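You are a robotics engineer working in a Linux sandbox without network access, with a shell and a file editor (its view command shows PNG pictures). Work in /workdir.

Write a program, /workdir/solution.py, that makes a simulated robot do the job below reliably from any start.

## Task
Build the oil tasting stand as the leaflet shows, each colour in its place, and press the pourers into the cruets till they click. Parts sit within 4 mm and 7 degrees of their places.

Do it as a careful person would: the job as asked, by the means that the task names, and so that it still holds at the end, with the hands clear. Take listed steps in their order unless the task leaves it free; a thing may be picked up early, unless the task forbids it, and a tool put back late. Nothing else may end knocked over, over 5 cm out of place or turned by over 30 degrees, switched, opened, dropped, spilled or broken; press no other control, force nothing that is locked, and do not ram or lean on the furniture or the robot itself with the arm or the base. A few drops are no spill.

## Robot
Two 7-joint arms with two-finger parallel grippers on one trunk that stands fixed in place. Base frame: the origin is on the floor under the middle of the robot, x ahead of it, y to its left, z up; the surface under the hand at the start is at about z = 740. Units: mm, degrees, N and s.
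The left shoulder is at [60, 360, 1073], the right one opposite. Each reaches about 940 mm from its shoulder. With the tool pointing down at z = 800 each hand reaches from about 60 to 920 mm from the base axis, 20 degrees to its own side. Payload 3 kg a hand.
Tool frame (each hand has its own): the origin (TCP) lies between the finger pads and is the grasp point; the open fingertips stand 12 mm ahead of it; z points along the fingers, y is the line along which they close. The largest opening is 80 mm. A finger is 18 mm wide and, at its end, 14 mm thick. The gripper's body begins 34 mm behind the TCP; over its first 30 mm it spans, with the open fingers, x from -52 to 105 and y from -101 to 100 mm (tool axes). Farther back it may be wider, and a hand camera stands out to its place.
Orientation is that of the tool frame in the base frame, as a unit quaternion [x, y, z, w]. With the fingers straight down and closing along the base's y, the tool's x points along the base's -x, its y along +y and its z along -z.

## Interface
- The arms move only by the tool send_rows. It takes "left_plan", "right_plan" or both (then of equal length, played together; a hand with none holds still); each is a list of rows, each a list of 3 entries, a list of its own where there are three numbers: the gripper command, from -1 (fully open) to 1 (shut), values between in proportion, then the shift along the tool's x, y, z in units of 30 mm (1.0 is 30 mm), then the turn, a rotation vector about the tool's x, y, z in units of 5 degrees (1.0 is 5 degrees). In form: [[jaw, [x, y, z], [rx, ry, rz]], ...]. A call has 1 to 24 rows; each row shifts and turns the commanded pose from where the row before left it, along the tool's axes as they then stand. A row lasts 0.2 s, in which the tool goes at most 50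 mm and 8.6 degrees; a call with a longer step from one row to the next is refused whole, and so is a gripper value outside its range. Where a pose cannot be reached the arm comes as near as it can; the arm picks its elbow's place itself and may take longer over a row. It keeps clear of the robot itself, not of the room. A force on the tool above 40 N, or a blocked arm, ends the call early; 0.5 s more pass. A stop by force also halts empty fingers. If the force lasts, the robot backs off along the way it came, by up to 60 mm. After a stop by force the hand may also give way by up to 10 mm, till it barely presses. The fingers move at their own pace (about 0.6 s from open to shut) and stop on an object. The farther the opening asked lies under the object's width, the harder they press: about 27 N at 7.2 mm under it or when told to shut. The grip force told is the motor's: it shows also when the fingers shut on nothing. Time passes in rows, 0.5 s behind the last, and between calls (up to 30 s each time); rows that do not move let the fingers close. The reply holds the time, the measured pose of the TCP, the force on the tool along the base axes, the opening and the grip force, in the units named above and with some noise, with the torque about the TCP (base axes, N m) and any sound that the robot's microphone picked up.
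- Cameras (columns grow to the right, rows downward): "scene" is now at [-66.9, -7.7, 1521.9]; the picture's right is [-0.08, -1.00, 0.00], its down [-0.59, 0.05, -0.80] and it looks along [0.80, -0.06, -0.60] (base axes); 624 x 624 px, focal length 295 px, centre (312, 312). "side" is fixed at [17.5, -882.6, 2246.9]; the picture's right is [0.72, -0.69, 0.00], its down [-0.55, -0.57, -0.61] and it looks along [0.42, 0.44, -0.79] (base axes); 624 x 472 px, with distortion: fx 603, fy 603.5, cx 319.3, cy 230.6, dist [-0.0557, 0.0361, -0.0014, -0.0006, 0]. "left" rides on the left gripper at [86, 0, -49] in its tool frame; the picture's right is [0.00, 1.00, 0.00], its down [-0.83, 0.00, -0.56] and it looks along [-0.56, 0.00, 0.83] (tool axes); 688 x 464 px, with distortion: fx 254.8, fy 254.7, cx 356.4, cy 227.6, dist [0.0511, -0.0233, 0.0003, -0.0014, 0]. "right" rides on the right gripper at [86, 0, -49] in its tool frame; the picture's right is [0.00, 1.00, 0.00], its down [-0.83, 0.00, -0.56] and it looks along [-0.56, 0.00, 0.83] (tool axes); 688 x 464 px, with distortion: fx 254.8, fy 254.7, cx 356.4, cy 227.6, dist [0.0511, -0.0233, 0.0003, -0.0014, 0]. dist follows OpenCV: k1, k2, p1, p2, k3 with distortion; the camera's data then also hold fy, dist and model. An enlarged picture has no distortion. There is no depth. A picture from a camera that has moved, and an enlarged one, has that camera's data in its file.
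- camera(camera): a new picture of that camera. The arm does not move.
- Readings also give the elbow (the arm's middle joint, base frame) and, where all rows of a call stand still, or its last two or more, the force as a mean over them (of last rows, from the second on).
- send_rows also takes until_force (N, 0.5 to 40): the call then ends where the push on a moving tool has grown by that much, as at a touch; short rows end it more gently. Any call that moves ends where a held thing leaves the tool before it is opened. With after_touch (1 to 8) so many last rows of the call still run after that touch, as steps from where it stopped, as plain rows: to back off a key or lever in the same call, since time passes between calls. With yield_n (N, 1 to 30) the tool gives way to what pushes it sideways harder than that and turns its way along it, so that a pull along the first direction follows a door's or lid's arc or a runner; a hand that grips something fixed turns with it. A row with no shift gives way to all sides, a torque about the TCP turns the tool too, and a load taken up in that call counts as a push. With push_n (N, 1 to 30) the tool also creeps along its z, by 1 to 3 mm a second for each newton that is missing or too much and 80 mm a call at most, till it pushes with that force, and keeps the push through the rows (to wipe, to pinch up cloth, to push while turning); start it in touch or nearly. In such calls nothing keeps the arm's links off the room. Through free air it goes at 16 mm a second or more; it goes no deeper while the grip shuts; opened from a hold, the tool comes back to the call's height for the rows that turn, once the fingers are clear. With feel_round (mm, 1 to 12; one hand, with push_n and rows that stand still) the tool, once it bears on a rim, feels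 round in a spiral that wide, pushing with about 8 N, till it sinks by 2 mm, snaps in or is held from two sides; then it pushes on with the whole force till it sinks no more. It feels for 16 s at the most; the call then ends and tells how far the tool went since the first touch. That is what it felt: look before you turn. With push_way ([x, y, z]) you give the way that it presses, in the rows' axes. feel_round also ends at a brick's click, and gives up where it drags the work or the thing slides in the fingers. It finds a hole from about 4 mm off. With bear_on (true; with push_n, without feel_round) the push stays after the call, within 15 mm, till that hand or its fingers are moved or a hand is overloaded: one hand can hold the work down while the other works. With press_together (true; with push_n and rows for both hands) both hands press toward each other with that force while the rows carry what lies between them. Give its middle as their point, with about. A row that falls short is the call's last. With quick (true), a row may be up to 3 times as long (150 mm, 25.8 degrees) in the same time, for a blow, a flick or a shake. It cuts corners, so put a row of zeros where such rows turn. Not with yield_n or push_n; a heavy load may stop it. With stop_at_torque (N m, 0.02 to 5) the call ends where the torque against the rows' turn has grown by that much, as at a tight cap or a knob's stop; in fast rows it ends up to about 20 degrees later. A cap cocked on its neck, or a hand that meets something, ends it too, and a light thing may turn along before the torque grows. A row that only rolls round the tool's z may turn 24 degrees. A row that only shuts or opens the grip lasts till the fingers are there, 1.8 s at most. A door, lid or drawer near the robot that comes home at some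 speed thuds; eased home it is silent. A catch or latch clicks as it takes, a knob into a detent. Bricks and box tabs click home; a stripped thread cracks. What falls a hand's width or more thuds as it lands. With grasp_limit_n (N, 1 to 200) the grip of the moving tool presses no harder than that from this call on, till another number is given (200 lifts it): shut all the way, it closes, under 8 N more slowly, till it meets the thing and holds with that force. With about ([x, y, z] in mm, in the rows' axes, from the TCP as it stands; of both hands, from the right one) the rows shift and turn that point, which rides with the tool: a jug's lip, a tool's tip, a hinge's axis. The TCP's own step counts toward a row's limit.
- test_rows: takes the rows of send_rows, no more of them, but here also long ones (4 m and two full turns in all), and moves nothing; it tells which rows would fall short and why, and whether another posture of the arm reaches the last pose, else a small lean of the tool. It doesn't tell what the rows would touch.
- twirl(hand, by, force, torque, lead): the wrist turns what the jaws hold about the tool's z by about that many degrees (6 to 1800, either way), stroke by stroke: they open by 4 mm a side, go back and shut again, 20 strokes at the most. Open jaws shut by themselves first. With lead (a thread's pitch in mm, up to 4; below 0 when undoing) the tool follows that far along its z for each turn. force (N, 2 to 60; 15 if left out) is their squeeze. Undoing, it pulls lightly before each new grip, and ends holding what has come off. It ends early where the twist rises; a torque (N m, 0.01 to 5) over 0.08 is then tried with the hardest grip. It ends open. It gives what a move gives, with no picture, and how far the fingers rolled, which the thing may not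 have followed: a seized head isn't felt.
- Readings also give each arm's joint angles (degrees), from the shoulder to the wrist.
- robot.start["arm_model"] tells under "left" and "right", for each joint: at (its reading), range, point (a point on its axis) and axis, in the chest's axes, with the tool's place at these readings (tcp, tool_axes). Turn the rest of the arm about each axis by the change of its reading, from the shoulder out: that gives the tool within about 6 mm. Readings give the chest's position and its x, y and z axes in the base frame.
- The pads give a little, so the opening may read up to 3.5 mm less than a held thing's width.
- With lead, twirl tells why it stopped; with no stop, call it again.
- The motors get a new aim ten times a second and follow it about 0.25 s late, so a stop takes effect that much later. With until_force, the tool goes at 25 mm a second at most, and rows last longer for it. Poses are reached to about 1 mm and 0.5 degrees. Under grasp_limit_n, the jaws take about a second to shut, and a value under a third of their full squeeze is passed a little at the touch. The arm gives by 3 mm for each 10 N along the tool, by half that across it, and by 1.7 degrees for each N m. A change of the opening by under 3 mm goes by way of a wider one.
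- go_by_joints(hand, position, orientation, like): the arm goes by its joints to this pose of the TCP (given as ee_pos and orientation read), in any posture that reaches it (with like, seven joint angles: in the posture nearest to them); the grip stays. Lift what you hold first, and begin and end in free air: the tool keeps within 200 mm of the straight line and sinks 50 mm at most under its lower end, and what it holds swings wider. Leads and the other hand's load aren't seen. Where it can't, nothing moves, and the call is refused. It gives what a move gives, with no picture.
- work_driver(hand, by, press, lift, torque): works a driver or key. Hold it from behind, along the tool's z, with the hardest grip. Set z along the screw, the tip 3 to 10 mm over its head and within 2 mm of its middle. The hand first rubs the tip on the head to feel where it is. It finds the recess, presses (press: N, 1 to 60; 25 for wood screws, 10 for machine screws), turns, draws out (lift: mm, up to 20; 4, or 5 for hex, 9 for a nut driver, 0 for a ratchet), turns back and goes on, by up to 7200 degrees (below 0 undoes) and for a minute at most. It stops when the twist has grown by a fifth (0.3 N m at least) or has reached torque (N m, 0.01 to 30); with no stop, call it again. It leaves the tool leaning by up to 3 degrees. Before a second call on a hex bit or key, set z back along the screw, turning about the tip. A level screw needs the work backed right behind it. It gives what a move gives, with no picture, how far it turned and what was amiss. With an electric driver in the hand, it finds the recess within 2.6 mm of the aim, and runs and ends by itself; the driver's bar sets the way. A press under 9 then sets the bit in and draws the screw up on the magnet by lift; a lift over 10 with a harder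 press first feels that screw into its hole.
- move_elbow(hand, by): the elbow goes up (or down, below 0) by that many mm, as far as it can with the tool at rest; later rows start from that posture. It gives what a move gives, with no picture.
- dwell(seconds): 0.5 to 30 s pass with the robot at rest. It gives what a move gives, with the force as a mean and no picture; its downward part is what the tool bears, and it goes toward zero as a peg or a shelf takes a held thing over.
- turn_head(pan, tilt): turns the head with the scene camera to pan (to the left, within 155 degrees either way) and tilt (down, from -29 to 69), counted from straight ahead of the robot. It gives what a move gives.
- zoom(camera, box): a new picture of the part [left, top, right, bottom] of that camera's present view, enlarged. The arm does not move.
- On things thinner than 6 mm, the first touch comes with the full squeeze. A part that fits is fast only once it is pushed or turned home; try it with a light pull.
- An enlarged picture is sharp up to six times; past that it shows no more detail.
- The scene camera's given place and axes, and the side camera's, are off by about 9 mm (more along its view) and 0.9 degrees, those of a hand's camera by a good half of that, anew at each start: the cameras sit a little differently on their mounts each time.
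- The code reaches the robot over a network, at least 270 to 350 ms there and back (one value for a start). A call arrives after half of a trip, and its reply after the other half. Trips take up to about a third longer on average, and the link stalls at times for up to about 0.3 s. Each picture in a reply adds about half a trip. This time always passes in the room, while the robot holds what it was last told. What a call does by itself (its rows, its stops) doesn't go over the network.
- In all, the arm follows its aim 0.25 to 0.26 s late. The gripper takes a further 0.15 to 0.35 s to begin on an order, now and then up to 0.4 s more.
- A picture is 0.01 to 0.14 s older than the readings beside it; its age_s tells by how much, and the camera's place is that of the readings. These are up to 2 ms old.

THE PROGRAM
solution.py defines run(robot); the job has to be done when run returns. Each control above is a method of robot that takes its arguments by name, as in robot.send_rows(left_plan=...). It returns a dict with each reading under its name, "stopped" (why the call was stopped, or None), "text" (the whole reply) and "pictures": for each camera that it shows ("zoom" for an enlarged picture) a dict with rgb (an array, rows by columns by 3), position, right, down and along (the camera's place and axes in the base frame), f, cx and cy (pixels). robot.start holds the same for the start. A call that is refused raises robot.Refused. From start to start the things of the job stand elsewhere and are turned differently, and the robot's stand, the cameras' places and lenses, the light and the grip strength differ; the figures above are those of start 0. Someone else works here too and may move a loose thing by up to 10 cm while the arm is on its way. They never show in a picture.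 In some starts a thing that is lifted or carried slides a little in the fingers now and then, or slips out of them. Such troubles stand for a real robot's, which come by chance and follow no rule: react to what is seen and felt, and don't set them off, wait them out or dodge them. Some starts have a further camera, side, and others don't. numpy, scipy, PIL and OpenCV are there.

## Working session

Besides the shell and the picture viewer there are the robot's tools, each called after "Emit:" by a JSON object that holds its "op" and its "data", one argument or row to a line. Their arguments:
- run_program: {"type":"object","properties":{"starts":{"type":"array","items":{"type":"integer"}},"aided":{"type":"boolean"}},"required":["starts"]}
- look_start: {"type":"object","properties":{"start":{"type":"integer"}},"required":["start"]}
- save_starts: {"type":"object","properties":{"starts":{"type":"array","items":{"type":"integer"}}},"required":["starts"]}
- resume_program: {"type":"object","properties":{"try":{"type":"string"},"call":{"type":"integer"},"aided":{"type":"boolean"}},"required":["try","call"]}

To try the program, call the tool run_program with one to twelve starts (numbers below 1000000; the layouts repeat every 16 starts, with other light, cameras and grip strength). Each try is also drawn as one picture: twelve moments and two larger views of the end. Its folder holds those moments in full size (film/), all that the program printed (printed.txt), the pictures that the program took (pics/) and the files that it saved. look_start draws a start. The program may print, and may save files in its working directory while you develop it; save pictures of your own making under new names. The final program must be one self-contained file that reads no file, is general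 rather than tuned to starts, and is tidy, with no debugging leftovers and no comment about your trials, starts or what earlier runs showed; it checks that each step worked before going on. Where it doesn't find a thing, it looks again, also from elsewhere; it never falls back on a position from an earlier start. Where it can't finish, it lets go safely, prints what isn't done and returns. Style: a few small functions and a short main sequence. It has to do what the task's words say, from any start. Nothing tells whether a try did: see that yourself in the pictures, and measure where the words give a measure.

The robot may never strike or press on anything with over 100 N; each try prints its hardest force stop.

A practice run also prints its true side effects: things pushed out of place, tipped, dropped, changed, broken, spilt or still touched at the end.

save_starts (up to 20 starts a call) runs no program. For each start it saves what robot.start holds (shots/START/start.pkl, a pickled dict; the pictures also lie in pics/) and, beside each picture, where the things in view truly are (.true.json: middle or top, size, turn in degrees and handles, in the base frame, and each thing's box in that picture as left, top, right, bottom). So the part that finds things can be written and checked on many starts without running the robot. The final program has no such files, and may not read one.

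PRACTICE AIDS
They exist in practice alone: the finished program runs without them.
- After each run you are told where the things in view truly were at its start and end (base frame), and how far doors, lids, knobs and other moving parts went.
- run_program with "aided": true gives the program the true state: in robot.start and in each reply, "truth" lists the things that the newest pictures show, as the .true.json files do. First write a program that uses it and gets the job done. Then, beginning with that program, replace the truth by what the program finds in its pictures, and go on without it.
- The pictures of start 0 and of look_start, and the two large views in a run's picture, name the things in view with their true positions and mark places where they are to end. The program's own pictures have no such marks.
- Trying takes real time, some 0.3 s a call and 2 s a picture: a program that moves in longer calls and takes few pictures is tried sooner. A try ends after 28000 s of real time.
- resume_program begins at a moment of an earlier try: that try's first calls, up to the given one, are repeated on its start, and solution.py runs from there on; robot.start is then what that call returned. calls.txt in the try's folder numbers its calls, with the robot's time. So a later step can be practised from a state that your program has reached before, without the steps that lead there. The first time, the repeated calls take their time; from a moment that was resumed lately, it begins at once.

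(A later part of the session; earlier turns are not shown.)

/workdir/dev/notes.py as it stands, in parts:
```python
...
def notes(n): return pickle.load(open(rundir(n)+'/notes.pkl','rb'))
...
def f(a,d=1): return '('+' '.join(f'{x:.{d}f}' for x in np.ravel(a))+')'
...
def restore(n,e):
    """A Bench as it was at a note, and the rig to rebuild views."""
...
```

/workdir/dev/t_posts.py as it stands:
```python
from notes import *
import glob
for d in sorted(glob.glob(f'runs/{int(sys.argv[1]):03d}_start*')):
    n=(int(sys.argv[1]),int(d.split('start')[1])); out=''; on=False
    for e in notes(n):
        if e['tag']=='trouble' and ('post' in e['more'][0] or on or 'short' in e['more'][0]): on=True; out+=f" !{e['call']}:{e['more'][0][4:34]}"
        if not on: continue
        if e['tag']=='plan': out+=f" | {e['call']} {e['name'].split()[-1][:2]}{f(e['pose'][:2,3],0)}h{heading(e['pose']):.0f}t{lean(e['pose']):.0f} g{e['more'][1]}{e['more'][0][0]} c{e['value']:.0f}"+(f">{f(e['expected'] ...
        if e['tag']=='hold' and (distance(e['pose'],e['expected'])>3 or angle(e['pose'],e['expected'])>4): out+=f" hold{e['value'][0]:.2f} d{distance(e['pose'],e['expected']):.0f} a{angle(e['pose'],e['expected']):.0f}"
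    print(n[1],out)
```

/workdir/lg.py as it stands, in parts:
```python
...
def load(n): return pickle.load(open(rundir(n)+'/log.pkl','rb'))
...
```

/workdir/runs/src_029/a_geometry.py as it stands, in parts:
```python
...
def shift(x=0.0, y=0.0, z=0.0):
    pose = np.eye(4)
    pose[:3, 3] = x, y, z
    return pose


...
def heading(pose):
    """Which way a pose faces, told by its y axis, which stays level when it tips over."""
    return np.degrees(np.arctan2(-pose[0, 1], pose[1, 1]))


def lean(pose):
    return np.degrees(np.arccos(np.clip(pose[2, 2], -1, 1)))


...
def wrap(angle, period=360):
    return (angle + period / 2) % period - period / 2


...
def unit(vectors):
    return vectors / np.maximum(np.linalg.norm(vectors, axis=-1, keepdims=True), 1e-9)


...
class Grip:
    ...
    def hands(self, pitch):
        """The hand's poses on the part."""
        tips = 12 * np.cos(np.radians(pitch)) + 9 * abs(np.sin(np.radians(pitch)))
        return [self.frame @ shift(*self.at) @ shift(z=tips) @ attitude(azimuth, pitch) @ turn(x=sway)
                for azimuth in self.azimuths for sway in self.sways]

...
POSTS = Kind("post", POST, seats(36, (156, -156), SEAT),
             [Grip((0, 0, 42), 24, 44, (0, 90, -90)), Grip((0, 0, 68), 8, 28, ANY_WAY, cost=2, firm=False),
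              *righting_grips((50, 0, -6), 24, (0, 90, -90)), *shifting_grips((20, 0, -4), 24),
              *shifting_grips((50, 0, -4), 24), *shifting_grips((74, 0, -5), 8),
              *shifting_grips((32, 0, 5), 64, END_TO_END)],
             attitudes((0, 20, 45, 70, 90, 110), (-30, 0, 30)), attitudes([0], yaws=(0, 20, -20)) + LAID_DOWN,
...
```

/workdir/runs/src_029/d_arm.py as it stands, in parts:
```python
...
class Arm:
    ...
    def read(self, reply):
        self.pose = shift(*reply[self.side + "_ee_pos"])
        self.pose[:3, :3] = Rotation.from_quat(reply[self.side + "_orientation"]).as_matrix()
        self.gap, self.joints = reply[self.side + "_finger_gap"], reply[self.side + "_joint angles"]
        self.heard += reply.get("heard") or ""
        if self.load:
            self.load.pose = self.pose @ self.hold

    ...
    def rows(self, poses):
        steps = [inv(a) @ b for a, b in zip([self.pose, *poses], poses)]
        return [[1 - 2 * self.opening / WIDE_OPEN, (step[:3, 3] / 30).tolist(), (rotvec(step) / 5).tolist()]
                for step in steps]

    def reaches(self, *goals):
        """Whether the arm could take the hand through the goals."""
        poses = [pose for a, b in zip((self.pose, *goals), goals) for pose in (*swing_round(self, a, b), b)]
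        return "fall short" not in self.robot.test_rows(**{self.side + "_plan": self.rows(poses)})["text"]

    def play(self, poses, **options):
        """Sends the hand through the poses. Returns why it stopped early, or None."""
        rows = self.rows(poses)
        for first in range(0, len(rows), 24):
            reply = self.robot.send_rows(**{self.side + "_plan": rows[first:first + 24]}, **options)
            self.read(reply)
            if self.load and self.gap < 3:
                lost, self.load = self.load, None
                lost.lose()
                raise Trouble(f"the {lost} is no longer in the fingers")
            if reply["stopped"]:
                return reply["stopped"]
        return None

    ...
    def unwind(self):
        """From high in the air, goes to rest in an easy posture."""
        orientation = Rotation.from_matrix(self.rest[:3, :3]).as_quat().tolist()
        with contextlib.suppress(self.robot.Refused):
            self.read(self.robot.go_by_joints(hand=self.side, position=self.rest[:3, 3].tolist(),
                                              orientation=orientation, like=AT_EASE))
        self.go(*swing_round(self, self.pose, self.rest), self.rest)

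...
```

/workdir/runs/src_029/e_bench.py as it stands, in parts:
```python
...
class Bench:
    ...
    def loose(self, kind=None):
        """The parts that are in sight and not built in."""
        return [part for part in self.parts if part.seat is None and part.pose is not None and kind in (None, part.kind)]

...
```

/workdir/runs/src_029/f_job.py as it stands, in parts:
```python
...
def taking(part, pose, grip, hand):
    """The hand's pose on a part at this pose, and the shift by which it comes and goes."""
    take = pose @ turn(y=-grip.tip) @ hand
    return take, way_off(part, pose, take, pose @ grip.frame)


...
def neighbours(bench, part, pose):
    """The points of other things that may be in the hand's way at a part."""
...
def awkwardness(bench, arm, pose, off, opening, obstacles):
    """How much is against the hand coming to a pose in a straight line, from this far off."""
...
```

Emit:
{"op": "run_program", "data": {
  "starts": [816,817,820,821,823,824,825,826,827,828],
  "aided": true
}}

```text
start 816: the program ran to its end; ended at 476 s after 232 calls; force stops 0; side effects: none; picture: runs/030_start816/film.png
truly, at the start (base frame, mm): oak post middle [848.0, 141.0, 782.0], turned -98.0 degrees; oak post middle [883.0, -281.0, 782.0], turned -118.0 degrees; cruet rail middle [883.0, -76.0, 757.0], turned -92.0 degrees; lemon oil cruet middle [827.0, 255.0, 797.0], turned -85.0 degrees; dipping dish middle [695.0, -300.0, 755.0], turned -79.0 degrees; lemon tile middle [740.0, -465.0, 765.0], turned -90.0 degrees; basil oil cruet middle [668.0, 295.0, 797.0], turned -106.0 degrees; dipping dish middle [572.0, -210.0, 755.0], turned -115.0 degrees; basil tile middle [640.0, -465.0, 765.0], turned -90.0 degrees; chilli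 oil cruet middle [836.0, 407.0, 797.0], turned -83.0 degrees; dipping dish middle [766.0, -381.0, 755.0], turned -80.0 degrees; chilli tile middle [790.0, -465.0, 765.0], turned -90.0 degrees; garlic oil cruet middle [766.0, 386.0, 797.0], turned -90.0 degrees; dipping dish middle [609.0, -314.0, 755.0], turned -100.0 degrees; garlic tile middle [690.0, -465.0, 765.0], turned -90.0 degrees; tasting sign middle [865.0, -385.0, 855.0], turned -90.0 degrees
truly, at the end (base frame, mm): oak post middle [755.0, 105.0, 792.0], turned -90.0 degrees; oak post middle [755.0, -206.0, 792.0], turned -90.0 degrees; cruet rail middle [883.0, -76.0, 757.0], turned -92.0 degrees; lemon oil cruet middle [827.0, 255.0, 797.0], turned -85.0 degrees; dipping dish middle [686.0, 52.0, 765.0], turned -32.0 degrees; lemon tile middle [740.0, -465.0, 765.0], turned -90.0 degrees; basil oil cruet middle [668.0, 295.0, 797.0], turned -106.0 degrees; dipping dish middle [685.0, -16.0, 765.0], turned -70.0 degrees; basil tile middle [640.0, -465.0, 765.0], turned -90.0 degrees; chilli oil cruet middle [836.0, 407.0, 797.0], turned -83.0 degrees; dipping dish middle [686.0, -84.0, 765.0], turned -81.0 degrees; chilli tile middle [790.0, -465.0, 765.0], turned -90.0 degrees; garlic oil cruet middle [766.0, 386.0, 797.0], turned -90.0 degrees; dipping dish middle [686.0, -152.0, 765.0], turned -87.0 degrees; garlic tile middle [690.0, -465.0, 765.0], turned -90.0 degrees; tasting sign middle [865.0, -385.0, 855.0], turned -90.0 degrees
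TOPPLE -1 130 [ 882. -281.  740.]
Trouble: the oak post is no longer in the fingers.
Not done: yellow tile, green tile, red tile, blue tile, oak rail, yellow cruet, green cruet, red cruet, blue cruet, steel pourer, steel pourer, steel pourer, steel pourer, slate sign.
calls 233 robot time 475.9 cpu 105

start 817: the program ran to its end; ended at 407 s after 196 calls; force stops 0; side effects: none; picture: runs/030_start817/film.png
truly, at the start (base frame, mm): oak post middle [850.0, 165.0, 782.0], turned -103.0 degrees; oak post middle [878.0, -247.0, 782.0], turned -80.0 degrees; cruet rail middle [884.0, -43.0, 757.0], turned -90.0 degrees; lemon oil cruet middle [845.0, 260.0, 797.0], turned -126.0 degrees; dipping dish middle [725.0, -289.0, 755.0], turned -111.0 degrees; lemon tile middle [740.0, -465.0, 765.0], turned -90.0 degrees; basil oil cruet middle [678.0, 304.0, 797.0], turned -60.0 degrees; dipping dish middle [622.0, -294.0, 755.0], turned -72.0 degrees; basil tile middle [640.0, -465.0, 765.0], turned -90.0 degrees; chilli oil cruet middle [833.0, 365.0, 797.0], turned -77.0 degrees; dipping dish middle [727.0, -380.0, 755.0], turned -89.0 degrees; chilli tile middle [790.0, -465.0, 765.0], turned -90.0 degrees; garlic oil cruet middle [712.0, 412.0, 797.0], turned -67.0 degrees; dipping dish middle [639.0, -378.0, 755.0], turned -104.0 degrees; garlic tile middle [690.0, -465.0, 765.0], turned -90.0 degrees; tasting sign middle [865.0, -385.0, 855.0], turned -90.0 degrees
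truly, at the end (base frame, mm): oak post middle [755.0, 105.0, 792.0], turned -90.0 degrees; oak post middle [755.0, -207.0, 792.0], turned -90.0 degrees; cruet rail middle [884.0, -43.0, 757.0], turned -90.0 degrees; lemon oil cruet middle [845.0, 260.0, 797.0], turned -126.0 degrees; dipping dish middle [685.0, 52.0, 765.0], turned -65.0 degrees; lemon tile middle [740.0, -465.0, 765.0], turned -90.0 degrees; basil oil cruet middle [678.0, 304.0, 797.0], turned -60.0 degrees; dipping dish middle [686.0, -16.0, 765.0], turned -32.0 degrees; basil tile middle [640.0, -465.0, 765.0], turned -90.0 degrees; chilli oil cruet middle [833.0, 365.0, 797.0], turned -77.0 degrees; dipping dish middle [685.0, -83.0, 765.0], turned -89.0 degrees; chilli tile middle [790.0, -465.0, 765.0], turned -90.0 degrees; garlic oil cruet middle [712.0, 412.0, 797.0], turned -67.0 degrees; dipping dish middle [686.0, -152.0, 765.0], turned -74.0 degrees; garlic tile middle [690.0, -465.0, 765.0], turned -90.0 degrees; tasting sign middle [865.0, -385.0, 855.0], turned -90.0 degrees
TOPPLE 1 145 [849. 165. 741.]
Trouble: the oak post is no longer in the fingers.
Not done: yellow tile, green tile, red tile, blue tile, oak rail, yellow cruet, green cruet, red cruet, blue cruet, steel pourer, steel pourer, steel pourer, steel pourer, slate sign.
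calls 197 robot time 406.5 cpu 105

start 820: the program ran to its end; ended at 484 s after 218 calls; force stops 0; side effects: none; picture: runs/030_start820/film.png
truly, at the start (base frame, mm): oak post middle [900.0, 145.0, 782.0], turned -70.0 degrees; oak post middle [820.0, -312.0, 782.0], turned -100.0 degrees; cruet rail middle [869.0, -70.0, 757.0], turned -92.0 degrees; lemon oil cruet middle [901.0, 247.0, 797.0], turned -76.0 degrees; dipping dish middle [725.0, -281.0, 755.0], turned -53.0 degrees; lemon tile middle [740.0, -465.0, 765.0], turned -90.0 degrees; basil oil cruet middle [831.0, 283.0, 797.0], turned -75.0 degrees; dipping dish middle [557.0, -252.0, 755.0], turned -91.0 degrees; basil tile middle [640.0, -465.0, 765.0], turned -90.0 degrees; chilli oil cruet middle [749.0, 284.0, 797.0], turned -101.0 degrees; dipping dish middle [707.0, -380.0, 755.0], turned -79.0 degrees; chilli tile middle [790.0, -465.0, 765.0], turned -90.0 degrees; garlic oil cruet middle [758.0, 385.0, 797.0], turned -97.0 degrees; dipping dish middle [579.0, -370.0, 755.0], turned -100.0 degrees; garlic tile middle [690.0, -465.0, 765.0], turned -90.0 degrees; tasting sign middle [865.0, -385.0, 855.0], turned -90.0 degrees
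truly, at the end (base frame, mm): oak post middle [755.0, 105.0, 792.0], turned -90.0 degrees; oak post middle [858.0, -318.0, 782.0], turned -100.0 degrees; cruet rail middle [869.0, -70.0, 757.0], turned -92.0 degrees; lemon oil cruet middle [901.0, 247.0, 797.0], turned -76.0 degrees; dipping dish middle [685.0, 52.0, 765.0], turned -24.0 degrees; lemon tile middle [740.0, -465.0, 765.0], turned -90.0 degrees; basil oil cruet middle [831.0, 283.0, 797.0], turned -75.0 degrees; dipping dish middle [685.0, -17.0, 765.0], turned -46.0 degrees; basil tile middle [640.0, -465.0, 765.0], turned -90.0 degrees; chilli oil cruet middle [749.0, 284.0, 797.0], turned -101.0 degrees; dipping dish middle [686.0, -84.0, 765.0], turned -4.0 degrees; chilli tile middle [790.0, -465.0, 765.0], turned -90.0 degrees; garlic oil cruet middle [758.0, 385.0, 797.0], turned -97.0 degrees; dipping dish middle [684.0, -153.0, 765.0], turned -70.0 degrees; garlic tile middle [690.0, -465.0, 765.0], turned -90.0 degrees; tasting sign middle [865.0, -385.0, 855.0], turned -90.0 degrees
Trouble: the yellow dish is no longer in the fingers.
TOPPLE -1 150 [ 822. -312.  739.]
Trouble: the oak post is no longer in the fingers.
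Trouble: no post can be found and reached.
Trouble: no post can be found and reached.
Giving up: the post step cannot be finished.
Not done: yellow tile, green tile, red tile, blue tile, oak post, oak rail, yellow cruet, green cruet, red cruet, blue cruet, steel pourer, steel pourer, steel pourer, steel pourer, slate sign.
calls 219 robot time 483.7 cpu 134

start 821: the program ran to its end; ended at 438 s after 203 calls; force stops 0; side effects: none; picture: runs/030_start821/film.png
truly, at the start (base frame, mm): oak post middle [830.0, 179.0, 782.0], turned -76.0 degrees; oak post middle [860.0, -269.0, 782.0], turned -102.0 degrees; cruet rail middle [867.0, -64.0, 757.0], turned -90.0 degrees; lemon oil cruet middle [926.0, 230.0, 797.0], turned -99.0 degrees; dipping dish middle [797.0, -299.0, 755.0], turned -113.0 degrees; lemon tile middle [740.0, -465.0, 765.0], turned -90.0 degrees; basil oil cruet middle [856.0, 247.0, 797.0], turned -115.0 degrees; dipping dish middle [656.0, -272.0, 755.0], turned -88.0 degrees; basil tile middle [640.0, -465.0, 765.0], turned -90.0 degrees; chilli oil cruet middle [777.0, 250.0, 797.0], turned -68.0 degrees; dipping dish middle [721.0, -378.0, 755.0], turned -106.0 degrees; chilli tile middle [790.0, -465.0, 765.0], turned -90.0 degrees; garlic oil cruet middle [703.0, 367.0, 797.0], turned -79.0 degrees; dipping dish middle [617.0, -367.0, 755.0], turned -59.0 degrees; garlic tile middle [690.0, -465.0, 765.0], turned -90.0 degrees; tasting sign middle [865.0, -385.0, 855.0], turned -90.0 degrees
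truly, at the end (base frame, mm): oak post middle [754.0, 106.0, 792.0], turned -90.0 degrees; oak post middle [755.0, -206.0, 792.0], turned -90.0 degrees; cruet rail middle [867.0, -64.0, 757.0], turned -90.0 degrees; lemon oil cruet middle [926.0, 230.0, 797.0], turned -99.0 degrees; dipping dish middle [685.0, 52.0, 765.0], turned -67.0 degrees; lemon tile middle [740.0, -465.0, 765.0], turned -90.0 degrees; basil oil cruet middle [856.0, 247.0, 797.0], turned -115.0 degrees; dipping dish middle [685.0, -15.0, 765.0], turned 21.0 degrees; basil tile middle [640.0, -465.0, 765.0], turned -90.0 degrees; chilli oil cruet middle [777.0, 250.0, 797.0], turned -68.0 degrees; dipping dish middle [685.0, -85.0, 765.0], turned -46.0 degrees; chilli tile middle [790.0, -465.0, 765.0], turned -90.0 degrees; garlic oil cruet middle [703.0, 367.0, 797.0], turned -79.0 degrees; dipping dish middle [685.0, -151.0, 765.0], turned -29.0 degrees; garlic tile middle [690.0, -465.0, 765.0], turned -90.0 degrees; tasting sign middle [865.0, -385.0, 855.0], turned -90.0 degrees
TOPPLE -1 117 [ 860. -269.  741.]
Trouble: the oak post is no longer in the fingers.
Not done: yellow tile, green tile, red tile, blue tile, oak rail, yellow cruet, green cruet, red cruet, blue cruet, steel pourer, steel pourer, steel pourer, steel pourer, slate sign.
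calls 204 robot time 437.4 cpu 115

start 823: the program ran to its end; ended at 466 s after 212 calls; force stops 0; side effects: none; picture: runs/030_start823/film.png
truly, at the start (base frame, mm): oak post middle [829.0, 180.0, 782.0], turned -66.0 degrees; oak post middle [826.0, -346.0, 782.0], turned -126.0 degrees; cruet rail middle [884.0, -73.0, 757.0], turned -90.0 degrees; lemon oil cruet middle [830.0, 262.0, 797.0], turned -78.0 degrees; dipping dish middle [723.0, -306.0, 755.0], turned -90.0 degrees; lemon tile middle [740.0, -465.0, 765.0], turned -90.0 degrees; basil oil cruet middle [725.0, 276.0, 797.0], turned -128.0 degrees; dipping dish middle [642.0, -279.0, 755.0], turned -83.0 degrees; basil tile middle [640.0, -465.0, 765.0], turned -90.0 degrees; chilli oil cruet middle [916.0, 376.0, 797.0], turned -92.0 degrees; dipping dish middle [737.0, -386.0, 755.0], turned -111.0 degrees; chilli tile middle [790.0, -465.0, 765.0], turned -90.0 degrees; garlic oil cruet middle [844.0, 360.0, 797.0], turned -69.0 degrees; dipping dish middle [566.0, -369.0, 755.0], turned -92.0 degrees; garlic tile middle [690.0, -465.0, 765.0], turned -90.0 degrees; tasting sign middle [865.0, -385.0, 855.0], turned -90.0 degrees
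truly, at the end (base frame, mm): oak post middle [568.0, 393.0, 782.0], turned 0.0 degrees; oak post middle [826.0, -346.0, 782.0], turned -126.0 degrees; cruet rail middle [884.0, -73.0, 757.0], turned -90.0 degrees; lemon oil cruet middle [830.0, 262.0, 797.0], turned -78.0 degrees; dipping dish middle [686.0, 52.0, 765.0], turned -45.0 degrees; lemon tile middle [740.0, -465.0, 765.0], turned -90.0 degrees; basil oil cruet middle [725.0, 276.0, 797.0], turned -128.0 degrees; dipping dish middle [684.0, -16.0, 765.0], turned 8.0 degrees; basil tile middle [640.0, -465.0, 765.0], turned -90.0 degrees; chilli oil cruet middle [916.0, 376.0, 797.0], turned -92.0 degrees; dipping dish middle [686.0, -85.0, 765.0], turned -21.0 degrees; chilli tile middle [790.0, -465.0, 765.0], turned -90.0 degrees; garlic oil cruet middle [844.0, 360.0, 797.0], turned -69.0 degrees; dipping dish middle [685.0, -152.0, 765.0], turned -62.0 degrees; garlic tile middle [690.0, -465.0, 765.0], turned -90.0 degrees; tasting sign middle [865.0, -385.0, 855.0], turned -90.0 degrees
TOPPLE 1 124 [828. 180. 739.]
Trouble: the oak post is no longer in the fingers.
Trouble: the left arm falls short.
Giving up: the left arm falls short.
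The hands stay where they are: the left arm falls short.
Not done: yellow tile, green tile, red tile, blue tile, oak post, oak post, oak rail, yellow cruet, green cruet, red cruet, blue cruet, steel pourer, steel pourer, steel pourer, steel pourer, slate sign.
calls 213 robot time 466.2 cpu 132

start 824: the program ran to its end; ended at 417 s after 205 calls; force stops 0; side effects: none; picture: runs/030_start824/film.png
truly, at the start (base frame, mm): oak post middle [849.0, 195.0, 782.0], turned -80.0 degrees; oak post middle [903.0, -286.0, 782.0], turned -60.0 degrees; cruet rail middle [886.0, -42.0, 757.0], turned -91.0 degrees; lemon oil cruet middle [902.0, 272.0, 797.0], turned -93.0 degrees; dipping dish middle [764.0, -297.0, 755.0], turned -91.0 degrees; lemon tile middle [740.0, -465.0, 765.0], turned -90.0 degrees; basil oil cruet middle [694.0, 298.0, 797.0], turned -114.0 degrees; dipping dish middle [648.0, -284.0, 755.0], turned -116.0 degrees; basil tile middle [640.0, -465.0, 765.0], turned -90.0 degrees; chilli oil cruet middle [803.0, 255.0, 797.0], turned -60.0 degrees; dipping dish middle [777.0, -394.0, 755.0], turned -97.0 degrees; chilli tile middle [790.0, -465.0, 765.0], turned -90.0 degrees; garlic oil cruet middle [807.0, 398.0, 797.0], turned -69.0 degrees; dipping dish middle [578.0, -413.0, 755.0], turned -102.0 degrees; garlic tile middle [690.0, -465.0, 765.0], turned -90.0 degrees; tasting sign middle [865.0, -385.0, 855.0], turned -90.0 degrees
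truly, at the end (base frame, mm): oak post middle [755.0, 105.0, 792.0], turned -90.0 degrees; oak post middle [941.0, -301.0, 782.0], turned -44.0 degrees; cruet rail middle [886.0, -42.0, 757.0], turned -91.0 degrees; lemon oil cruet middle [902.0, 272.0, 797.0], turned -93.0 degrees; dipping dish middle [684.0, 51.0, 765.0], turned -46.0 degrees; lemon tile middle [740.0, -465.0, 765.0], turned -90.0 degrees; basil oil cruet middle [694.0, 298.0, 797.0], turned -114.0 degrees; dipping dish middle [684.0, -16.0, 765.0], turned -41.0 degrees; basil tile middle [640.0, -465.0, 765.0], turned -90.0 degrees; chilli oil cruet middle [803.0, 255.0, 797.0], turned -60.0 degrees; dipping dish middle [686.0, -84.0, 765.0], turned 7.0 degrees; chilli tile middle [790.0, -465.0, 765.0], turned -90.0 degrees; garlic oil cruet middle [807.0, 398.0, 797.0], turned -69.0 degrees; dipping dish middle [685.0, -151.0, 765.0], turned -72.0 degrees; garlic tile middle [690.0, -465.0, 765.0], turned -90.0 degrees; tasting sign middle [865.0, -385.0, 855.0], turned -90.0 degrees
TOPPLE -1 177 [ 903. -287.  740.]
Trouble: the oak post is no longer in the fingers.
Trouble: no post can be found and reached.
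Trouble: no post can be found and reached.
Giving up: the post step cannot be finished.
Not done: yellow tile, green tile, red tile, blue tile, oak post, oak rail, yellow cruet, green cruet, red cruet, blue cruet, steel pourer, steel pourer, steel pourer, steel pourer, slate sign.
calls 206 robot time 416.5 cpu 109

start 825: the program ran to its end; ended at 311 s after 109 calls; force stops 0; side effects: none; picture: runs/030_start825/film.png
truly, at the start (base frame, mm): oak post middle [822.0, 173.0, 782.0], turned -70.0 degrees; oak post middle [876.0, -281.0, 782.0], turned -64.0 degrees; cruet rail middle [878.0, -65.0, 757.0], turned -89.0 degrees; lemon oil cruet middle [944.0, 203.0, 797.0], turned -68.0 degrees; dipping dish middle [578.0, -161.0, 755.0], turned -73.0 degrees; lemon tile middle [740.0, -465.0, 765.0], turned -90.0 degrees; basil oil cruet middle [682.0, 281.0, 797.0], turned -108.0 degrees; dipping dish middle [579.0, -250.0, 755.0], turned -92.0 degrees; basil tile middle [640.0, -465.0, 765.0], turned -90.0 degrees; chilli oil cruet middle [870.0, 263.0, 797.0], turned -73.0 degrees; dipping dish middle [810.0, -374.0, 755.0], turned -93.0 degrees; chilli tile middle [790.0, -465.0, 765.0], turned -90.0 degrees; garlic oil cruet middle [700.0, 362.0, 797.0], turned -65.0 degrees; dipping dish middle [615.0, -347.0, 755.0], turned -52.0 degrees; garlic tile middle [690.0, -465.0, 765.0], turned -90.0 degrees; tasting sign middle [865.0, -385.0, 855.0], turned -90.0 degrees
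truly, at the end (base frame, mm): oak post middle [822.0, 173.0, 782.0], turned -70.0 degrees; oak post middle [876.0, -281.0, 782.0], turned -64.0 degrees; cruet rail middle [878.0, -65.0, 757.0], turned -89.0 degrees; lemon oil cruet middle [944.0, 203.0, 797.0], turned -68.0 degrees; dipping dish middle [685.0, 53.0, 765.0], turned -39.0 degrees; lemon tile middle [740.0, -465.0, 765.0], turned -90.0 degrees; basil oil cruet middle [682.0, 281.0, 797.0], turned -108.0 degrees; dipping dish middle [685.0, -16.0, 765.0], turned -77.0 degrees; basil tile middle [640.0, -465.0, 765.0], turned -90.0 degrees; chilli oil cruet middle [870.0, 263.0, 797.0], turned -73.0 degrees; dipping dish middle [810.0, -374.0, 755.0], turned -93.0 degrees; chilli tile middle [790.0, -465.0, 765.0], turned -90.0 degrees; garlic oil cruet middle [700.0, 362.0, 797.0], turned -65.0 degrees; dipping dish middle [685.0, -153.0, 765.0], turned -23.0 degrees; garlic tile middle [690.0, -465.0, 765.0], turned -90.0 degrees; tasting sign middle [865.0, -385.0, 855.0], turned -90.0 degrees
Trouble: the yellow tile is not where it was.
Trouble: no dish can be found and reached.
Trouble: no dish can be found and reached.
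Giving up: the dish step cannot be finished.
Not done: yellow tile, green tile, red tile, blue tile, red dish, oak post, oak post, oak rail, yellow cruet, green cruet, red cruet, blue cruet, steel pourer, steel pourer, steel pourer, steel pourer, slate sign.
calls 110 robot time 311.1 cpu 197

start 826: the program ran to its end; ended at 819 s after 356 calls; force stops 0; side effects: none; picture: runs/030_start826/film.png
truly, at the start (base frame, mm): oak post middle [844.0, 186.0, 782.0], turned -75.0 degrees; oak post middle [825.0, -269.0, 782.0], turned -88.0 degrees; cruet rail middle [875.0, -50.0, 757.0], turned -90.0 degrees; lemon oil cruet middle [920.0, 263.0, 797.0], turned -91.0 degrees; dipping dish middle [739.0, -302.0, 755.0], turned -78.0 degrees; lemon tile middle [740.0, -465.0, 765.0], turned -90.0 degrees; basil oil cruet middle [753.0, 243.0, 797.0], turned -103.0 degrees; dipping dish middle [581.0, -196.0, 755.0], turned -80.0 degrees; basil tile middle [640.0, -465.0, 765.0], turned -90.0 degrees; chilli oil cruet middle [901.0, 336.0, 797.0], turned -118.0 degrees; dipping dish middle [617.0, -290.0, 755.0], turned -83.0 degrees; chilli tile middle [790.0, -465.0, 765.0], turned -90.0 degrees; garlic oil cruet middle [635.0, 399.0, 797.0], turned -99.0 degrees; dipping dish middle [610.0, -375.0, 755.0], turned -98.0 degrees; garlic tile middle [690.0, -465.0, 765.0], turned -90.0 degrees; tasting sign middle [865.0, -385.0, 855.0], turned -90.0 degrees
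truly, at the end (base frame, mm): oak post middle [755.0, 106.0, 792.0], turned -90.0 degrees; oak post middle [755.0, -206.0, 792.0], turned -90.0 degrees; cruet rail middle [875.0, -50.0, 757.0], turned -90.0 degrees; lemon oil cruet middle [920.0, 263.0, 797.0], turned -91.0 degrees; dipping dish middle [685.0, 53.0, 765.0], turned -33.0 degrees; lemon tile middle [740.0, -465.0, 765.0], turned -90.0 degrees; basil oil cruet middle [753.0, 243.0, 797.0], turned -103.0 degrees; dipping dish middle [685.0, -17.0, 765.0], turned -33.0 degrees; basil tile middle [640.0, -465.0, 765.0], turned -90.0 degrees; chilli oil cruet middle [901.0, 336.0, 797.0], turned -118.0 degrees; dipping dish middle [685.0, -85.0, 765.0], turned -38.0 degrees; chilli tile middle [790.0, -465.0, 765.0], turned -90.0 degrees; garlic oil cruet middle [635.0, 399.0, 797.0], turned -99.0 degrees; dipping dish middle [685.0, -153.0, 765.0], turned -80.0 degrees; garlic tile middle [690.0, -465.0, 765.0], turned -90.0 degrees; tasting sign middle [865.0, -385.0, 855.0], turned -90.0 degrees
TOPPLE -1 129 [ 826. -269.  740.]
Trouble: the oak post is no longer in the fingers.
Trouble: the right arm falls short.
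Trouble: the right arm falls short.
Trouble: the oak post is no longer in the fingers.
Trouble: the right arm falls short.
Not done: yellow tile, green tile, red tile, blue tile, oak rail, yellow cruet, green cruet, red cruet, blue cruet, steel pourer, steel pourer, steel pourer, steel pourer, slate sign.
calls 357 robot time 818.9 cpu 205

start 827: the program ran to its end; ended at 489 s after 218 calls; force stops 0; side effects: none; picture: runs/030_start827/film.png
truly, at the start (base frame, mm): oak post middle [852.0, 201.0, 782.0], turned -61.0 degrees; oak post middle [897.0, -264.0, 782.0], turned -104.0 degrees; cruet rail middle [887.0, -50.0, 757.0], turned -83.0 degrees; lemon oil cruet middle [847.0, 278.0, 797.0], turned -64.0 degrees; dipping dish middle [789.0, -315.0, 755.0], turned -103.0 degrees; lemon tile middle [740.0, -465.0, 765.0], turned -90.0 degrees; basil oil cruet middle [744.0, 281.0, 797.0], turned -82.0 degrees; dipping dish middle [583.0, -203.0, 755.0], turned -89.0 degrees; basil tile middle [640.0, -465.0, 765.0], turned -90.0 degrees; chilli oil cruet middle [877.0, 395.0, 797.0], turned -79.0 degrees; dipping dish middle [716.0, -393.0, 755.0], turned -121.0 degrees; chilli tile middle [790.0, -465.0, 765.0], turned -90.0 degrees; garlic oil cruet middle [761.0, 371.0, 797.0], turned -72.0 degrees; dipping dish middle [648.0, -308.0, 755.0], turned -122.0 degrees; garlic tile middle [690.0, -465.0, 765.0], turned -90.0 degrees; tasting sign middle [865.0, -385.0, 855.0], turned -90.0 degrees
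truly, at the end (base frame, mm): oak post middle [755.0, 106.0, 792.0], turned -90.0 degrees; oak post middle [755.0, -206.0, 792.0], turned -90.0 degrees; cruet rail middle [887.0, -50.0, 757.0], turned -83.0 degrees; lemon oil cruet middle [847.0, 278.0, 797.0], turned -64.0 degrees; dipping dish middle [684.0, 53.0, 765.0], turned -58.0 degrees; lemon tile middle [740.0, -465.0, 765.0], turned -90.0 degrees; basil oil cruet middle [744.0, 281.0, 797.0], turned -82.0 degrees; dipping dish middle [685.0, -16.0, 765.0], turned -44.0 degrees; basil tile middle [640.0, -465.0, 765.0], turned -90.0 degrees; chilli oil cruet middle [877.0, 395.0, 797.0], turned -79.0 degrees; dipping dish middle [685.0, -84.0, 765.0], turned -16.0 degrees; chilli tile middle [790.0, -465.0, 765.0], turned -90.0 degrees; garlic oil cruet middle [761.0, 371.0, 797.0], turned -72.0 degrees; dipping dish middle [685.0, -152.0, 765.0], turned -108.0 degrees; garlic tile middle [690.0, -465.0, 765.0], turned -90.0 degrees; tasting sign middle [865.0, -385.0, 855.0], turned -90.0 degrees
TOPPLE 1 131 [852. 201. 741.]
Trouble: the oak post is no longer in the fingers.
Trouble: the left arm falls short.
Not done: yellow tile, green tile, red tile, blue tile, oak rail, yellow cruet, green cruet, red cruet, blue cruet, steel pourer, steel pourer, steel pourer, steel pourer, slate sign.
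calls 219 robot time 488.6 cpu 142

start 828: the program ran to its end; ended at 483 s after 201 calls; force stops 0; side effects: none; picture: runs/030_start828/film.png
truly, at the start (base frame, mm): oak post middle [728.0, 256.0, 782.0], turned -125.0 degrees; oak post middle [902.0, -252.0, 782.0], turned -52.0 degrees; cruet rail middle [874.0, -40.0, 757.0], turned -94.0 degrees; lemon oil cruet middle [929.0, 293.0, 797.0], turned -98.0 degrees; dipping dish middle [781.0, -278.0, 755.0], turned -77.0 degrees; lemon tile middle [740.0, -465.0, 765.0], turned -90.0 degrees; basil oil cruet middle [828.0, 290.0, 797.0], turned -115.0 degrees; dipping dish middle [642.0, -284.0, 755.0], turned -71.0 degrees; basil tile middle [640.0, -465.0, 765.0], turned -90.0 degrees; chilli oil cruet middle [907.0, 368.0, 797.0], turned -78.0 degrees; dipping dish middle [789.0, -357.0, 755.0], turned -93.0 degrees; chilli tile middle [790.0, -465.0, 765.0], turned -90.0 degrees; garlic oil cruet middle [637.0, 306.0, 797.0], turned -62.0 degrees; dipping dish middle [679.0, -355.0, 755.0], turned -88.0 degrees; garlic tile middle [690.0, -465.0, 765.0], turned -90.0 degrees; tasting sign middle [865.0, -385.0, 855.0], turned -90.0 degrees
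truly, at the end (base frame, mm): oak post middle [755.0, 106.0, 792.0], turned -90.0 degrees; oak post middle [755.0, -207.0, 792.0], turned 0.0 degrees; cruet rail middle [874.0, -40.0, 757.0], turned -94.0 degrees; lemon oil cruet middle [929.0, 293.0, 797.0], turned -98.0 degrees; dipping dish middle [685.0, 52.0, 765.0], turned 13.0 degrees; lemon tile middle [740.0, -465.0, 765.0], turned -90.0 degrees; basil oil cruet middle [828.0, 290.0, 797.0], turned -115.0 degrees; dipping dish middle [685.0, -17.0, 765.0], turned 4.0 degrees; basil tile middle [640.0, -465.0, 765.0], turned -90.0 degrees; chilli oil cruet middle [907.0, 368.0, 797.0], turned -78.0 degrees; dipping dish middle [685.0, -85.0, 765.0], turned 12.0 degrees; chilli tile middle [790.0, -465.0, 765.0], turned -90.0 degrees; garlic oil cruet middle [637.0, 306.0, 797.0], turned -59.0 degrees; dipping dish middle [685.0, -152.0, 765.0], turned -58.0 degrees; garlic tile middle [690.0, -465.0, 765.0], turned -90.0 degrees; tasting sign middle [865.0, -385.0, 855.0], turned -90.0 degrees
Trouble: the red tile is not where it was.
Trouble: the yellow tile is not where it was.
TOPPLE 1 164 [728. 255. 741.]
Trouble: the oak post is no longer in the fingers.
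Not done: yellow tile, green tile, red tile, blue tile, oak rail, yellow cruet, green cruet, red cruet, blue cruet, steel pourer, steel pourer, steel pourer, steel pourer, slate sign.
calls 202 robot time 482.8 cpu 276
```

```bash
cd /workdir; export OMP_NUM_THREADS=1 OPENBLAS_NUM_THREADS=1; python3 dev/t_posts.py 30
```

```text
816  !131:oak post is no longer in the f | 145 po(848 141)h-7t0 g1l c9>(780 246)t0 | 164 po(780 246)h-20t0 g0l c3 | 182 po(909 -306)h-26t0 g1r c12>(885 -306)t0 | 200 po(885 -306)h-20t0 g0r c3
817  !146:oak post is no longer in the f | 161 po(882 189)h-13t0 g1l c15>(850 189)t0 hold0.71 d14 a1 | 179 po(850 189)h20t0 g0l c3
820  !151:oak post is no longer in the f | 167 po(902 145)h18t0 g0l c4 !206:ost can be found and reached !217:ost can be found and reached
821  !118:oak post is no longer in the f | 132 po(895 -278)h-12t0 g1r c10>(885 -278)t0 | 148 po(885 -278)h-20t0 g0r c1 | 165 po(830 179)h16t0 g1l c11>(710 249)t0 | 185 po(710 249)h20t0 g0l c1
823  !125:oak post is no longer in the f | 139 po(834 183)h24t90 g14l c14>(563 393)t90 hold0.33 d10 a3 | 168 po(563 393)h-0t90 g2l c8>(570 393)t0 hold0.69 d3 a0 | 186 po(570 393)h-0t0 g0l c1 !205:left arm falls short
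824  !178:oak post is no longer in the f !191:ost can be found and reached !203:ost can be found and reached
825 
826  !130:oak post is no longer in the f | 147 po(828 -269)h2t90 g4r c12>(606 -283)t90 | 165 po(606 -283)h-150t90 g2r c6 !185:right arm falls short | 200 po(607 -282)h-150t91 g2r c6 !222:right arm falls short | 237 po(607 -284)h-151t91 g2r c6 !249:oak post is no longer in the f | 263 po(605 -285)h-150t90 g2r c6 !285:right arm falls short | 300 po(605 -285)h-151t90 g2r c6 | 321 po(845 186)h13t0 g0l c1 hold0.65 d18 a1 hold0.65 d5 a4
827  !132:oak post is no longer in the f | 143 po(859 204)h29t90 g17l c12>(549 343)t90 hold0.22 d8 a23 | 165 po(549 343)h60t90 g2l c13>(570 343)t0 | 171 po(553 344)h70t90 g2l c13>(570 344)t0 !187:left arm falls short | 200 po(559 332)h14t0 g0l c0
828  !165:oak post is no longer in the f | 178 po(728 255)h-36t0 g0l c2
```

```bash
cd /workdir; export OMP_NUM_THREADS=1 OPENBLAS_NUM_THREADS=1; cat > dev/t_short.py <<'E'
from notes import *
def show(n,side,a,b):
    L=load(n); print('==',n)
    for i in range(a,b+1):
        name,kw,r,_=L[i]
        if name=='test_rows': print(i,'test',r['text'][:260].replace('\n',' ')); continue
        if name not in('send_rows','go_by_joints') or (name=='send_rows' and side+'_plan' not in kw): continue
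        p=shift(*r[side+'_ee_pos']); p[:3,:3]=Rotation.from_quat(r[side+'_orientation']).as_matrix()
        t=[l for l in r['text'].split('\n') if 'short' in l or 'limit' in l]
        print(i,len(kw.get(side+'_plan',[])),f(p[:3,3],0),f"az{wrap(heading(p)+180):.0f} p{180-lean(p):.0f}",f(r[side+'_joint angles'],0),(t[0][:150] if t else ''))
print({s:[j['range'] for j in load((30,823))[0][2]['arm_model'][s]['joints']] if 'joints' in load((30,823))[0][2]['arm_model'][s] else load((30,823))[0][2]['arm_model'][s].keys() for s in('left',)})
show((30,823),'left',172,212); show((30,826),'right',166,186)
E
python3 dev/t_short.py
```

```text
{'left': dict_keys(['at', 'range', 'point', 'axis', 'slides', 'tcp', 'tool_axes'])}
== (30, 823)
172 14 (612 395 810) az4 p20 (-6 34 2 109 -1 57 -179) 
173 3 (613 396 808) az4 p20 (-4 34 1 109 -0 57 -179) 
174 21 (613 396 759) az4 p20 (-5 40 1 108 -1 53 -179) 
175 1 (613 396 759) az4 p20 (-5 40 1 108 -1 52 -179) 
176 7 (613 395 815) az4 p20 (-5 33 2 109 -1 58 -179) 
177 22 (569 387 811) az90 p70 (54 46 -39 120 -45 59 -35) 
178 3 (570 386 810) az90 p70 (54 47 -39 120 -44 60 -35) 
180 3 (570 385 798) az90 p70 (53 48 -38 119 -44 59 -35) 
181 2 (569 386 797) az90 p70 (53 48 -38 119 -44 59 -35) 
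182 2 (568 386 795) az90 p70 (53 49 -38 119 -44 59 -34) 
183 6 (569 386 793) az90 p70 (53 49 -38 119 -44 59 -34) 
184 1 (568 386 793) az90 p70 (53 49 -38 119 -44 59 -34) 
185 6 (567 387 859) az90 p70 (56 39 -41 123 -47 63 -37) 
186 test every row is in reach
187 20 (569 395 854) az-0 p25 (22 25 -40 133 -93 -21 -94) 
188 3 (571 393 856) az-0 p25 (23 26 -41 132 -95 -21 -91) 
191 3 (569 392 847) az0 p25 (21 26 -39 134 -88 -21 -98) 
192 12 (570 392 796) az0 p25 (22 34 -38 138 -61 -26 -121) 
193 1 (570 392 797) az0 p25 (22 34 -38 138 -61 -26 -121) 
194 7 (570 390 856) az0 p25 (14 24 -31 130 -106 -18 -81) 
195 23 (686 215 891) az0 p26 (30 43 -23 83 -164 -32 4) left hand out of reach, approached as far as the arm can: row 12 (row 12: joint 5, 6 at its end (1 is at the shoulder); short by 10.0 mm and 0.0 degre
196 8 (688 210 889) az0 p26 (30 44 -23 82 -163 -33 5) left hand out of reach, approached as far as the arm can: row 1 (row 1: joint 5, 6 at its end (1 is at the shoulder); short by 16.0 mm and 0.0 degrees
197 8 (690 205 888) az0 p26 (31 44 -24 81 -163 -32 5) left hand out of reach, approached as far as the arm can: row 1 (row 1: joint 5, 6 at its end (1 is at the shoulder); short by 18.0 mm and 0.0 degrees
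198 16 (570 392 816) az0 p25 (-10 28 -1 121 -146 -9 -43) 
200 3 (571 393 805) az-0 p25 (-15 29 4 121 -147 -7 -44) 
201 2 (570 394 802) az-0 p25 (-15 29 4 121 -148 -7 -44) 
202 2 (571 392 799) az-0 p25 (-16 30 5 121 -144 -6 -48) 
203 5 (569 392 797) az-0 p25 (-17 30 5 121 -144 -5 -48) 
204 1 (570 393 797) az-0 p25 (-17 30 6 121 -144 -5 -48) 
205 5 (570 394 857) az-0 p25 (-4 23 -9 122 -142 -14 -47) 
207 13 (609 402 944) az-0 p22 (5 23 -15 104 -163 -33 -20) left hand out of reach, approached as far as the arm can: row 4 (row 4: joint 5, 6 at its end (1 is at the shoulder); short by 9.0 mm and 1.0 degrees)
208 7 (610 402 947) az-0 p22 (5 23 -15 104 -163 -33 -20) left hand out of reach, approached as far as the arm can: row 1 (row 1: joint 5, 6 at its end (1 is at the shoulder); short by 36.0 mm and 3.0 degrees
209 7 (612 403 950) az-0 p22 (5 23 -15 104 -163 -33 -20) left hand out of reach, approached as far as the arm can: row 1 (row 1: joint 5, 6 at its end (1 is at the shoulder); short by 38.0 mm and 3.0 degrees
210 11 (612 402 951) az-0 p22 (5 23 -15 104 -163 -33 -20) left hand out of reach, approached as far as the arm can: row 3 (row 3: joint 5, 6 at its end (1 is at the shoulder); short by 36.0 mm and 3.0 degrees
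211 7 (614 404 953) az-0 p22 (5 23 -15 103 -163 -33 -20) left hand out of reach, approached as far as the arm can: row 1 (row 1: joint 5, 6 at its end (1 is at the shoulder); short by 36.0 mm and 3.0 degrees
212 7 (615 404 955) az-0 p23 (6 23 -16 103 -164 -33 -20) left hand out of reach, approached as far as the arm can: row 1 (row 1: joint 5, 6 at its end (1 is at the shoulder); short by 35.0 mm and 3.0 degrees
== (30, 826)
166 11 (563 -309 819) az-150 p25 (54 40 -47 117 22 61 -37) 
169 16 (565 -308 810) az-150 p30 (40 25 -29 135 112 20 -121) 
170 21 (564 -307 759) az-150 p30 (40 34 -29 132 121 25 -128) 
171 1 (563 -307 759) az-150 p30 (40 34 -29 132 121 25 -128) 
172 7 (564 -307 816) az-150 p30 (40 24 -29 136 111 20 -120) 
173 24 (724 -219 836) az-19 p50 (59 56 -47 120 3 -19 -122) 
174 7 (742 -209 837) az-5 p58 (56 61 -47 116 1 -33 -129) right hand out of reach, approached as far as the arm can: row 3 (row 3: joint 6 at its end (1 is at the shoulder); short by 6.0 mm and 5.0 degrees)
175 3 (743 -208 836) az-5 p58 (56 62 -46 116 1 -33 -129) right hand out of reach, approached as far as the arm can: row 1 (row 1: joint 6 at its end (1 is at the shoulder); short by 12.0 mm and 5.0 degrees)
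176 3 (744 -208 836) az-4 p58 (56 62 -47 116 1 -33 -130) right hand out of reach, approached as far as the arm can: row 1 (row 1: joint 6 at its end (1 is at the shoulder); short by 10.0 mm and 5.0 degrees)
177 24 (586 -295 839) az-132 p20 (43 23 -31 135 73 18 -102) 
178 9 (563 -307 778) az-150 p30 (39 30 -28 133 118 23 -127) 
180 3 (563 -307 767) az-150 p30 (39 32 -28 132 120 24 -128) 
181 2 (562 -308 765) az-150 p30 (39 33 -28 132 121 24 -129) 
182 2 (561 -308 763) az-150 p30 (39 33 -28 132 121 24 -129) 
183 6 (561 -308 759) az-150 p30 (39 34 -28 132 122 24 -129) 
184 1 (561 -308 759) az-150 p30 (39 34 -28 132 122 24 -130) 
185 5 (560 -308 816) az-150 p30 (40 24 -28 136 111 19 -122) 
```

```bash
cd /workdir; export OMP_NUM_THREADS=1 OPENBLAS_NUM_THREADS=1; cat > dev/t_axial.py <<'E'
from notes import *
for n in ((30,820),(30,824)):
    e=[e for e in notes(n) if e['tag']=='trouble'][-1]; b=restore(n,e); b.rooms={}; b.step=POSTS
    part=b.loose(POSTS)[0]; print(n,f(part.pose[:3,3],0),round(heading(part.pose)),round(lean(part.pose)))
    here=neighbours(b,part,part.pose); rows=[]
    for gi,g in enumerate(POSTS.grips[:2]):
        for arm in b.arms:
            for p in range(0,70,5):
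                for hand in g.hands(p):
                    take,off=taking(part,part.pose,g,hand)
                    for nm,o in (('up',off),('ax',-take[:3,2]*70),('back',unit(np.array([-take[0,2],-take[1,2],0]))*60+(0,0,12))):
                        c=awkwardness(b,arm,take,o,g.opening,here)
                        if c<np.inf: rows.append((round(c),gi,arm.side[0],nm,p,round(wrap(heading(take)+180))))
    print(len(rows),sorted(rows)[:10])
E
python3 dev/t_axial.py; python3 - <<'E'
import pickle
L=pickle.load(open('/workdir/runs/030_start823/log.pkl','rb')); print(L[0][2]['arm_model']['left']['range'])
import glob,numpy as np
for d in sorted(glob.glob('/workdir/runs/028_start*'))[:2]:
    L=pickle.load(open(d+'/log.pkl','rb'))
    for s in('left','right'):
        J=np.array([l[2][s+'_joint angles'] for l in L[12:] if s+'_joint angles' in l[2]]); P=np.array([l[2][s+'_ee_pos'] for l in L[12:] if s+'_joint angles' in l[2]])
        print(s,J.min(0),J.max(0),'rest',J[P[:,2]>1095].min(0),J[P[:,2]>1095].max(0))
E
```

```text
(30, 820) (859 -318 739) -9 0
11 [(1, 0, 'r', 'ax', 65, -9), (1, 0, 'r', 'back', 65, -9), (2, 0, 'r', 'ax', 60, -9), (2, 0, 'r', 'back', 60, -9), (4, 0, 'r', 'back', 40, -9), (4, 0, 'r', 'back', 50, -9), (4, 0, 'r', 'back', 55, -9), (5, 0, 'r', 'back', 30, -9), (5, 0, 'r', 'back', 35, -9), (6, 0, 'r', 'ax', 55, -9)]
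(30, 824) (941 -301 740) -38 0
8 [(7, 1, 'r', 'ax', 65, -38), (7, 1, 'r', 'back', 65, -38), (7, 1, 'r', 'up', 65, -38), (8, 0, 'r', 'ax', 65, -38), (8, 0, 'r', 'back', 65, -38), (8, 0, 'r', 'up', 65, -38), (10, 0, 'r', 'ax', 60, -38), (10, 0, 'r', 'back', 60, -38)]
[[-164.0, 164.0], [-99.0, 99.0], [-164.0, 164.0], [6.0, 174.0], [-164.0, 164.0], [-33.0, 179.0], [-209.0, 119.0]]
left [ -28.6   12.8  -50.8   56.5 -136.1  -19.3 -187.7] [ 59.8  77.4  26.7 129.4   2.4  61.9 -35. ] rest [ -28.6   13.4   -4.1   98.4   -6.    57.5 -187.7] [  -2.6   14.8   24.8   99.     2.4   58.3 -182.5]
right [ -25.    12.8  -50.3   41.4 -153.3  -33.2 -188.3] [ 66.1  75.6  19.3 144.   18.5  81.2 -25. ] rest [ -23.5   13.5    3.2   98.2   -4.6   57.4 -186.5] [  -9.2   14.5   18.9   98.9    0.5   58.3 -183.1]
left [ -35.5   12.7  -35.3   66.2 -133.1   -1.9 -188.8] [ 46.2  64.8  33.  129.4   4.4  61.5 -35.4] rest [ -35.5   13.5   -9.5   98.    -9.1   57.3 -188.8] [   2.4   15.9   32.5   99.1    4.4   58.7 -180.3]
right [ -37.3   12.2  -33.6   40.7 -156.8  -18.9 -188.1] [ 67.8  78.9  34.6 145.4  10.4  81.  -23.2] rest [ -37.3   13.3   -8.2   96.6   -9.9   57.4 -188.1] [   1.2   16.3   34.6   99.2    3.7   59.3 -180.1]
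```

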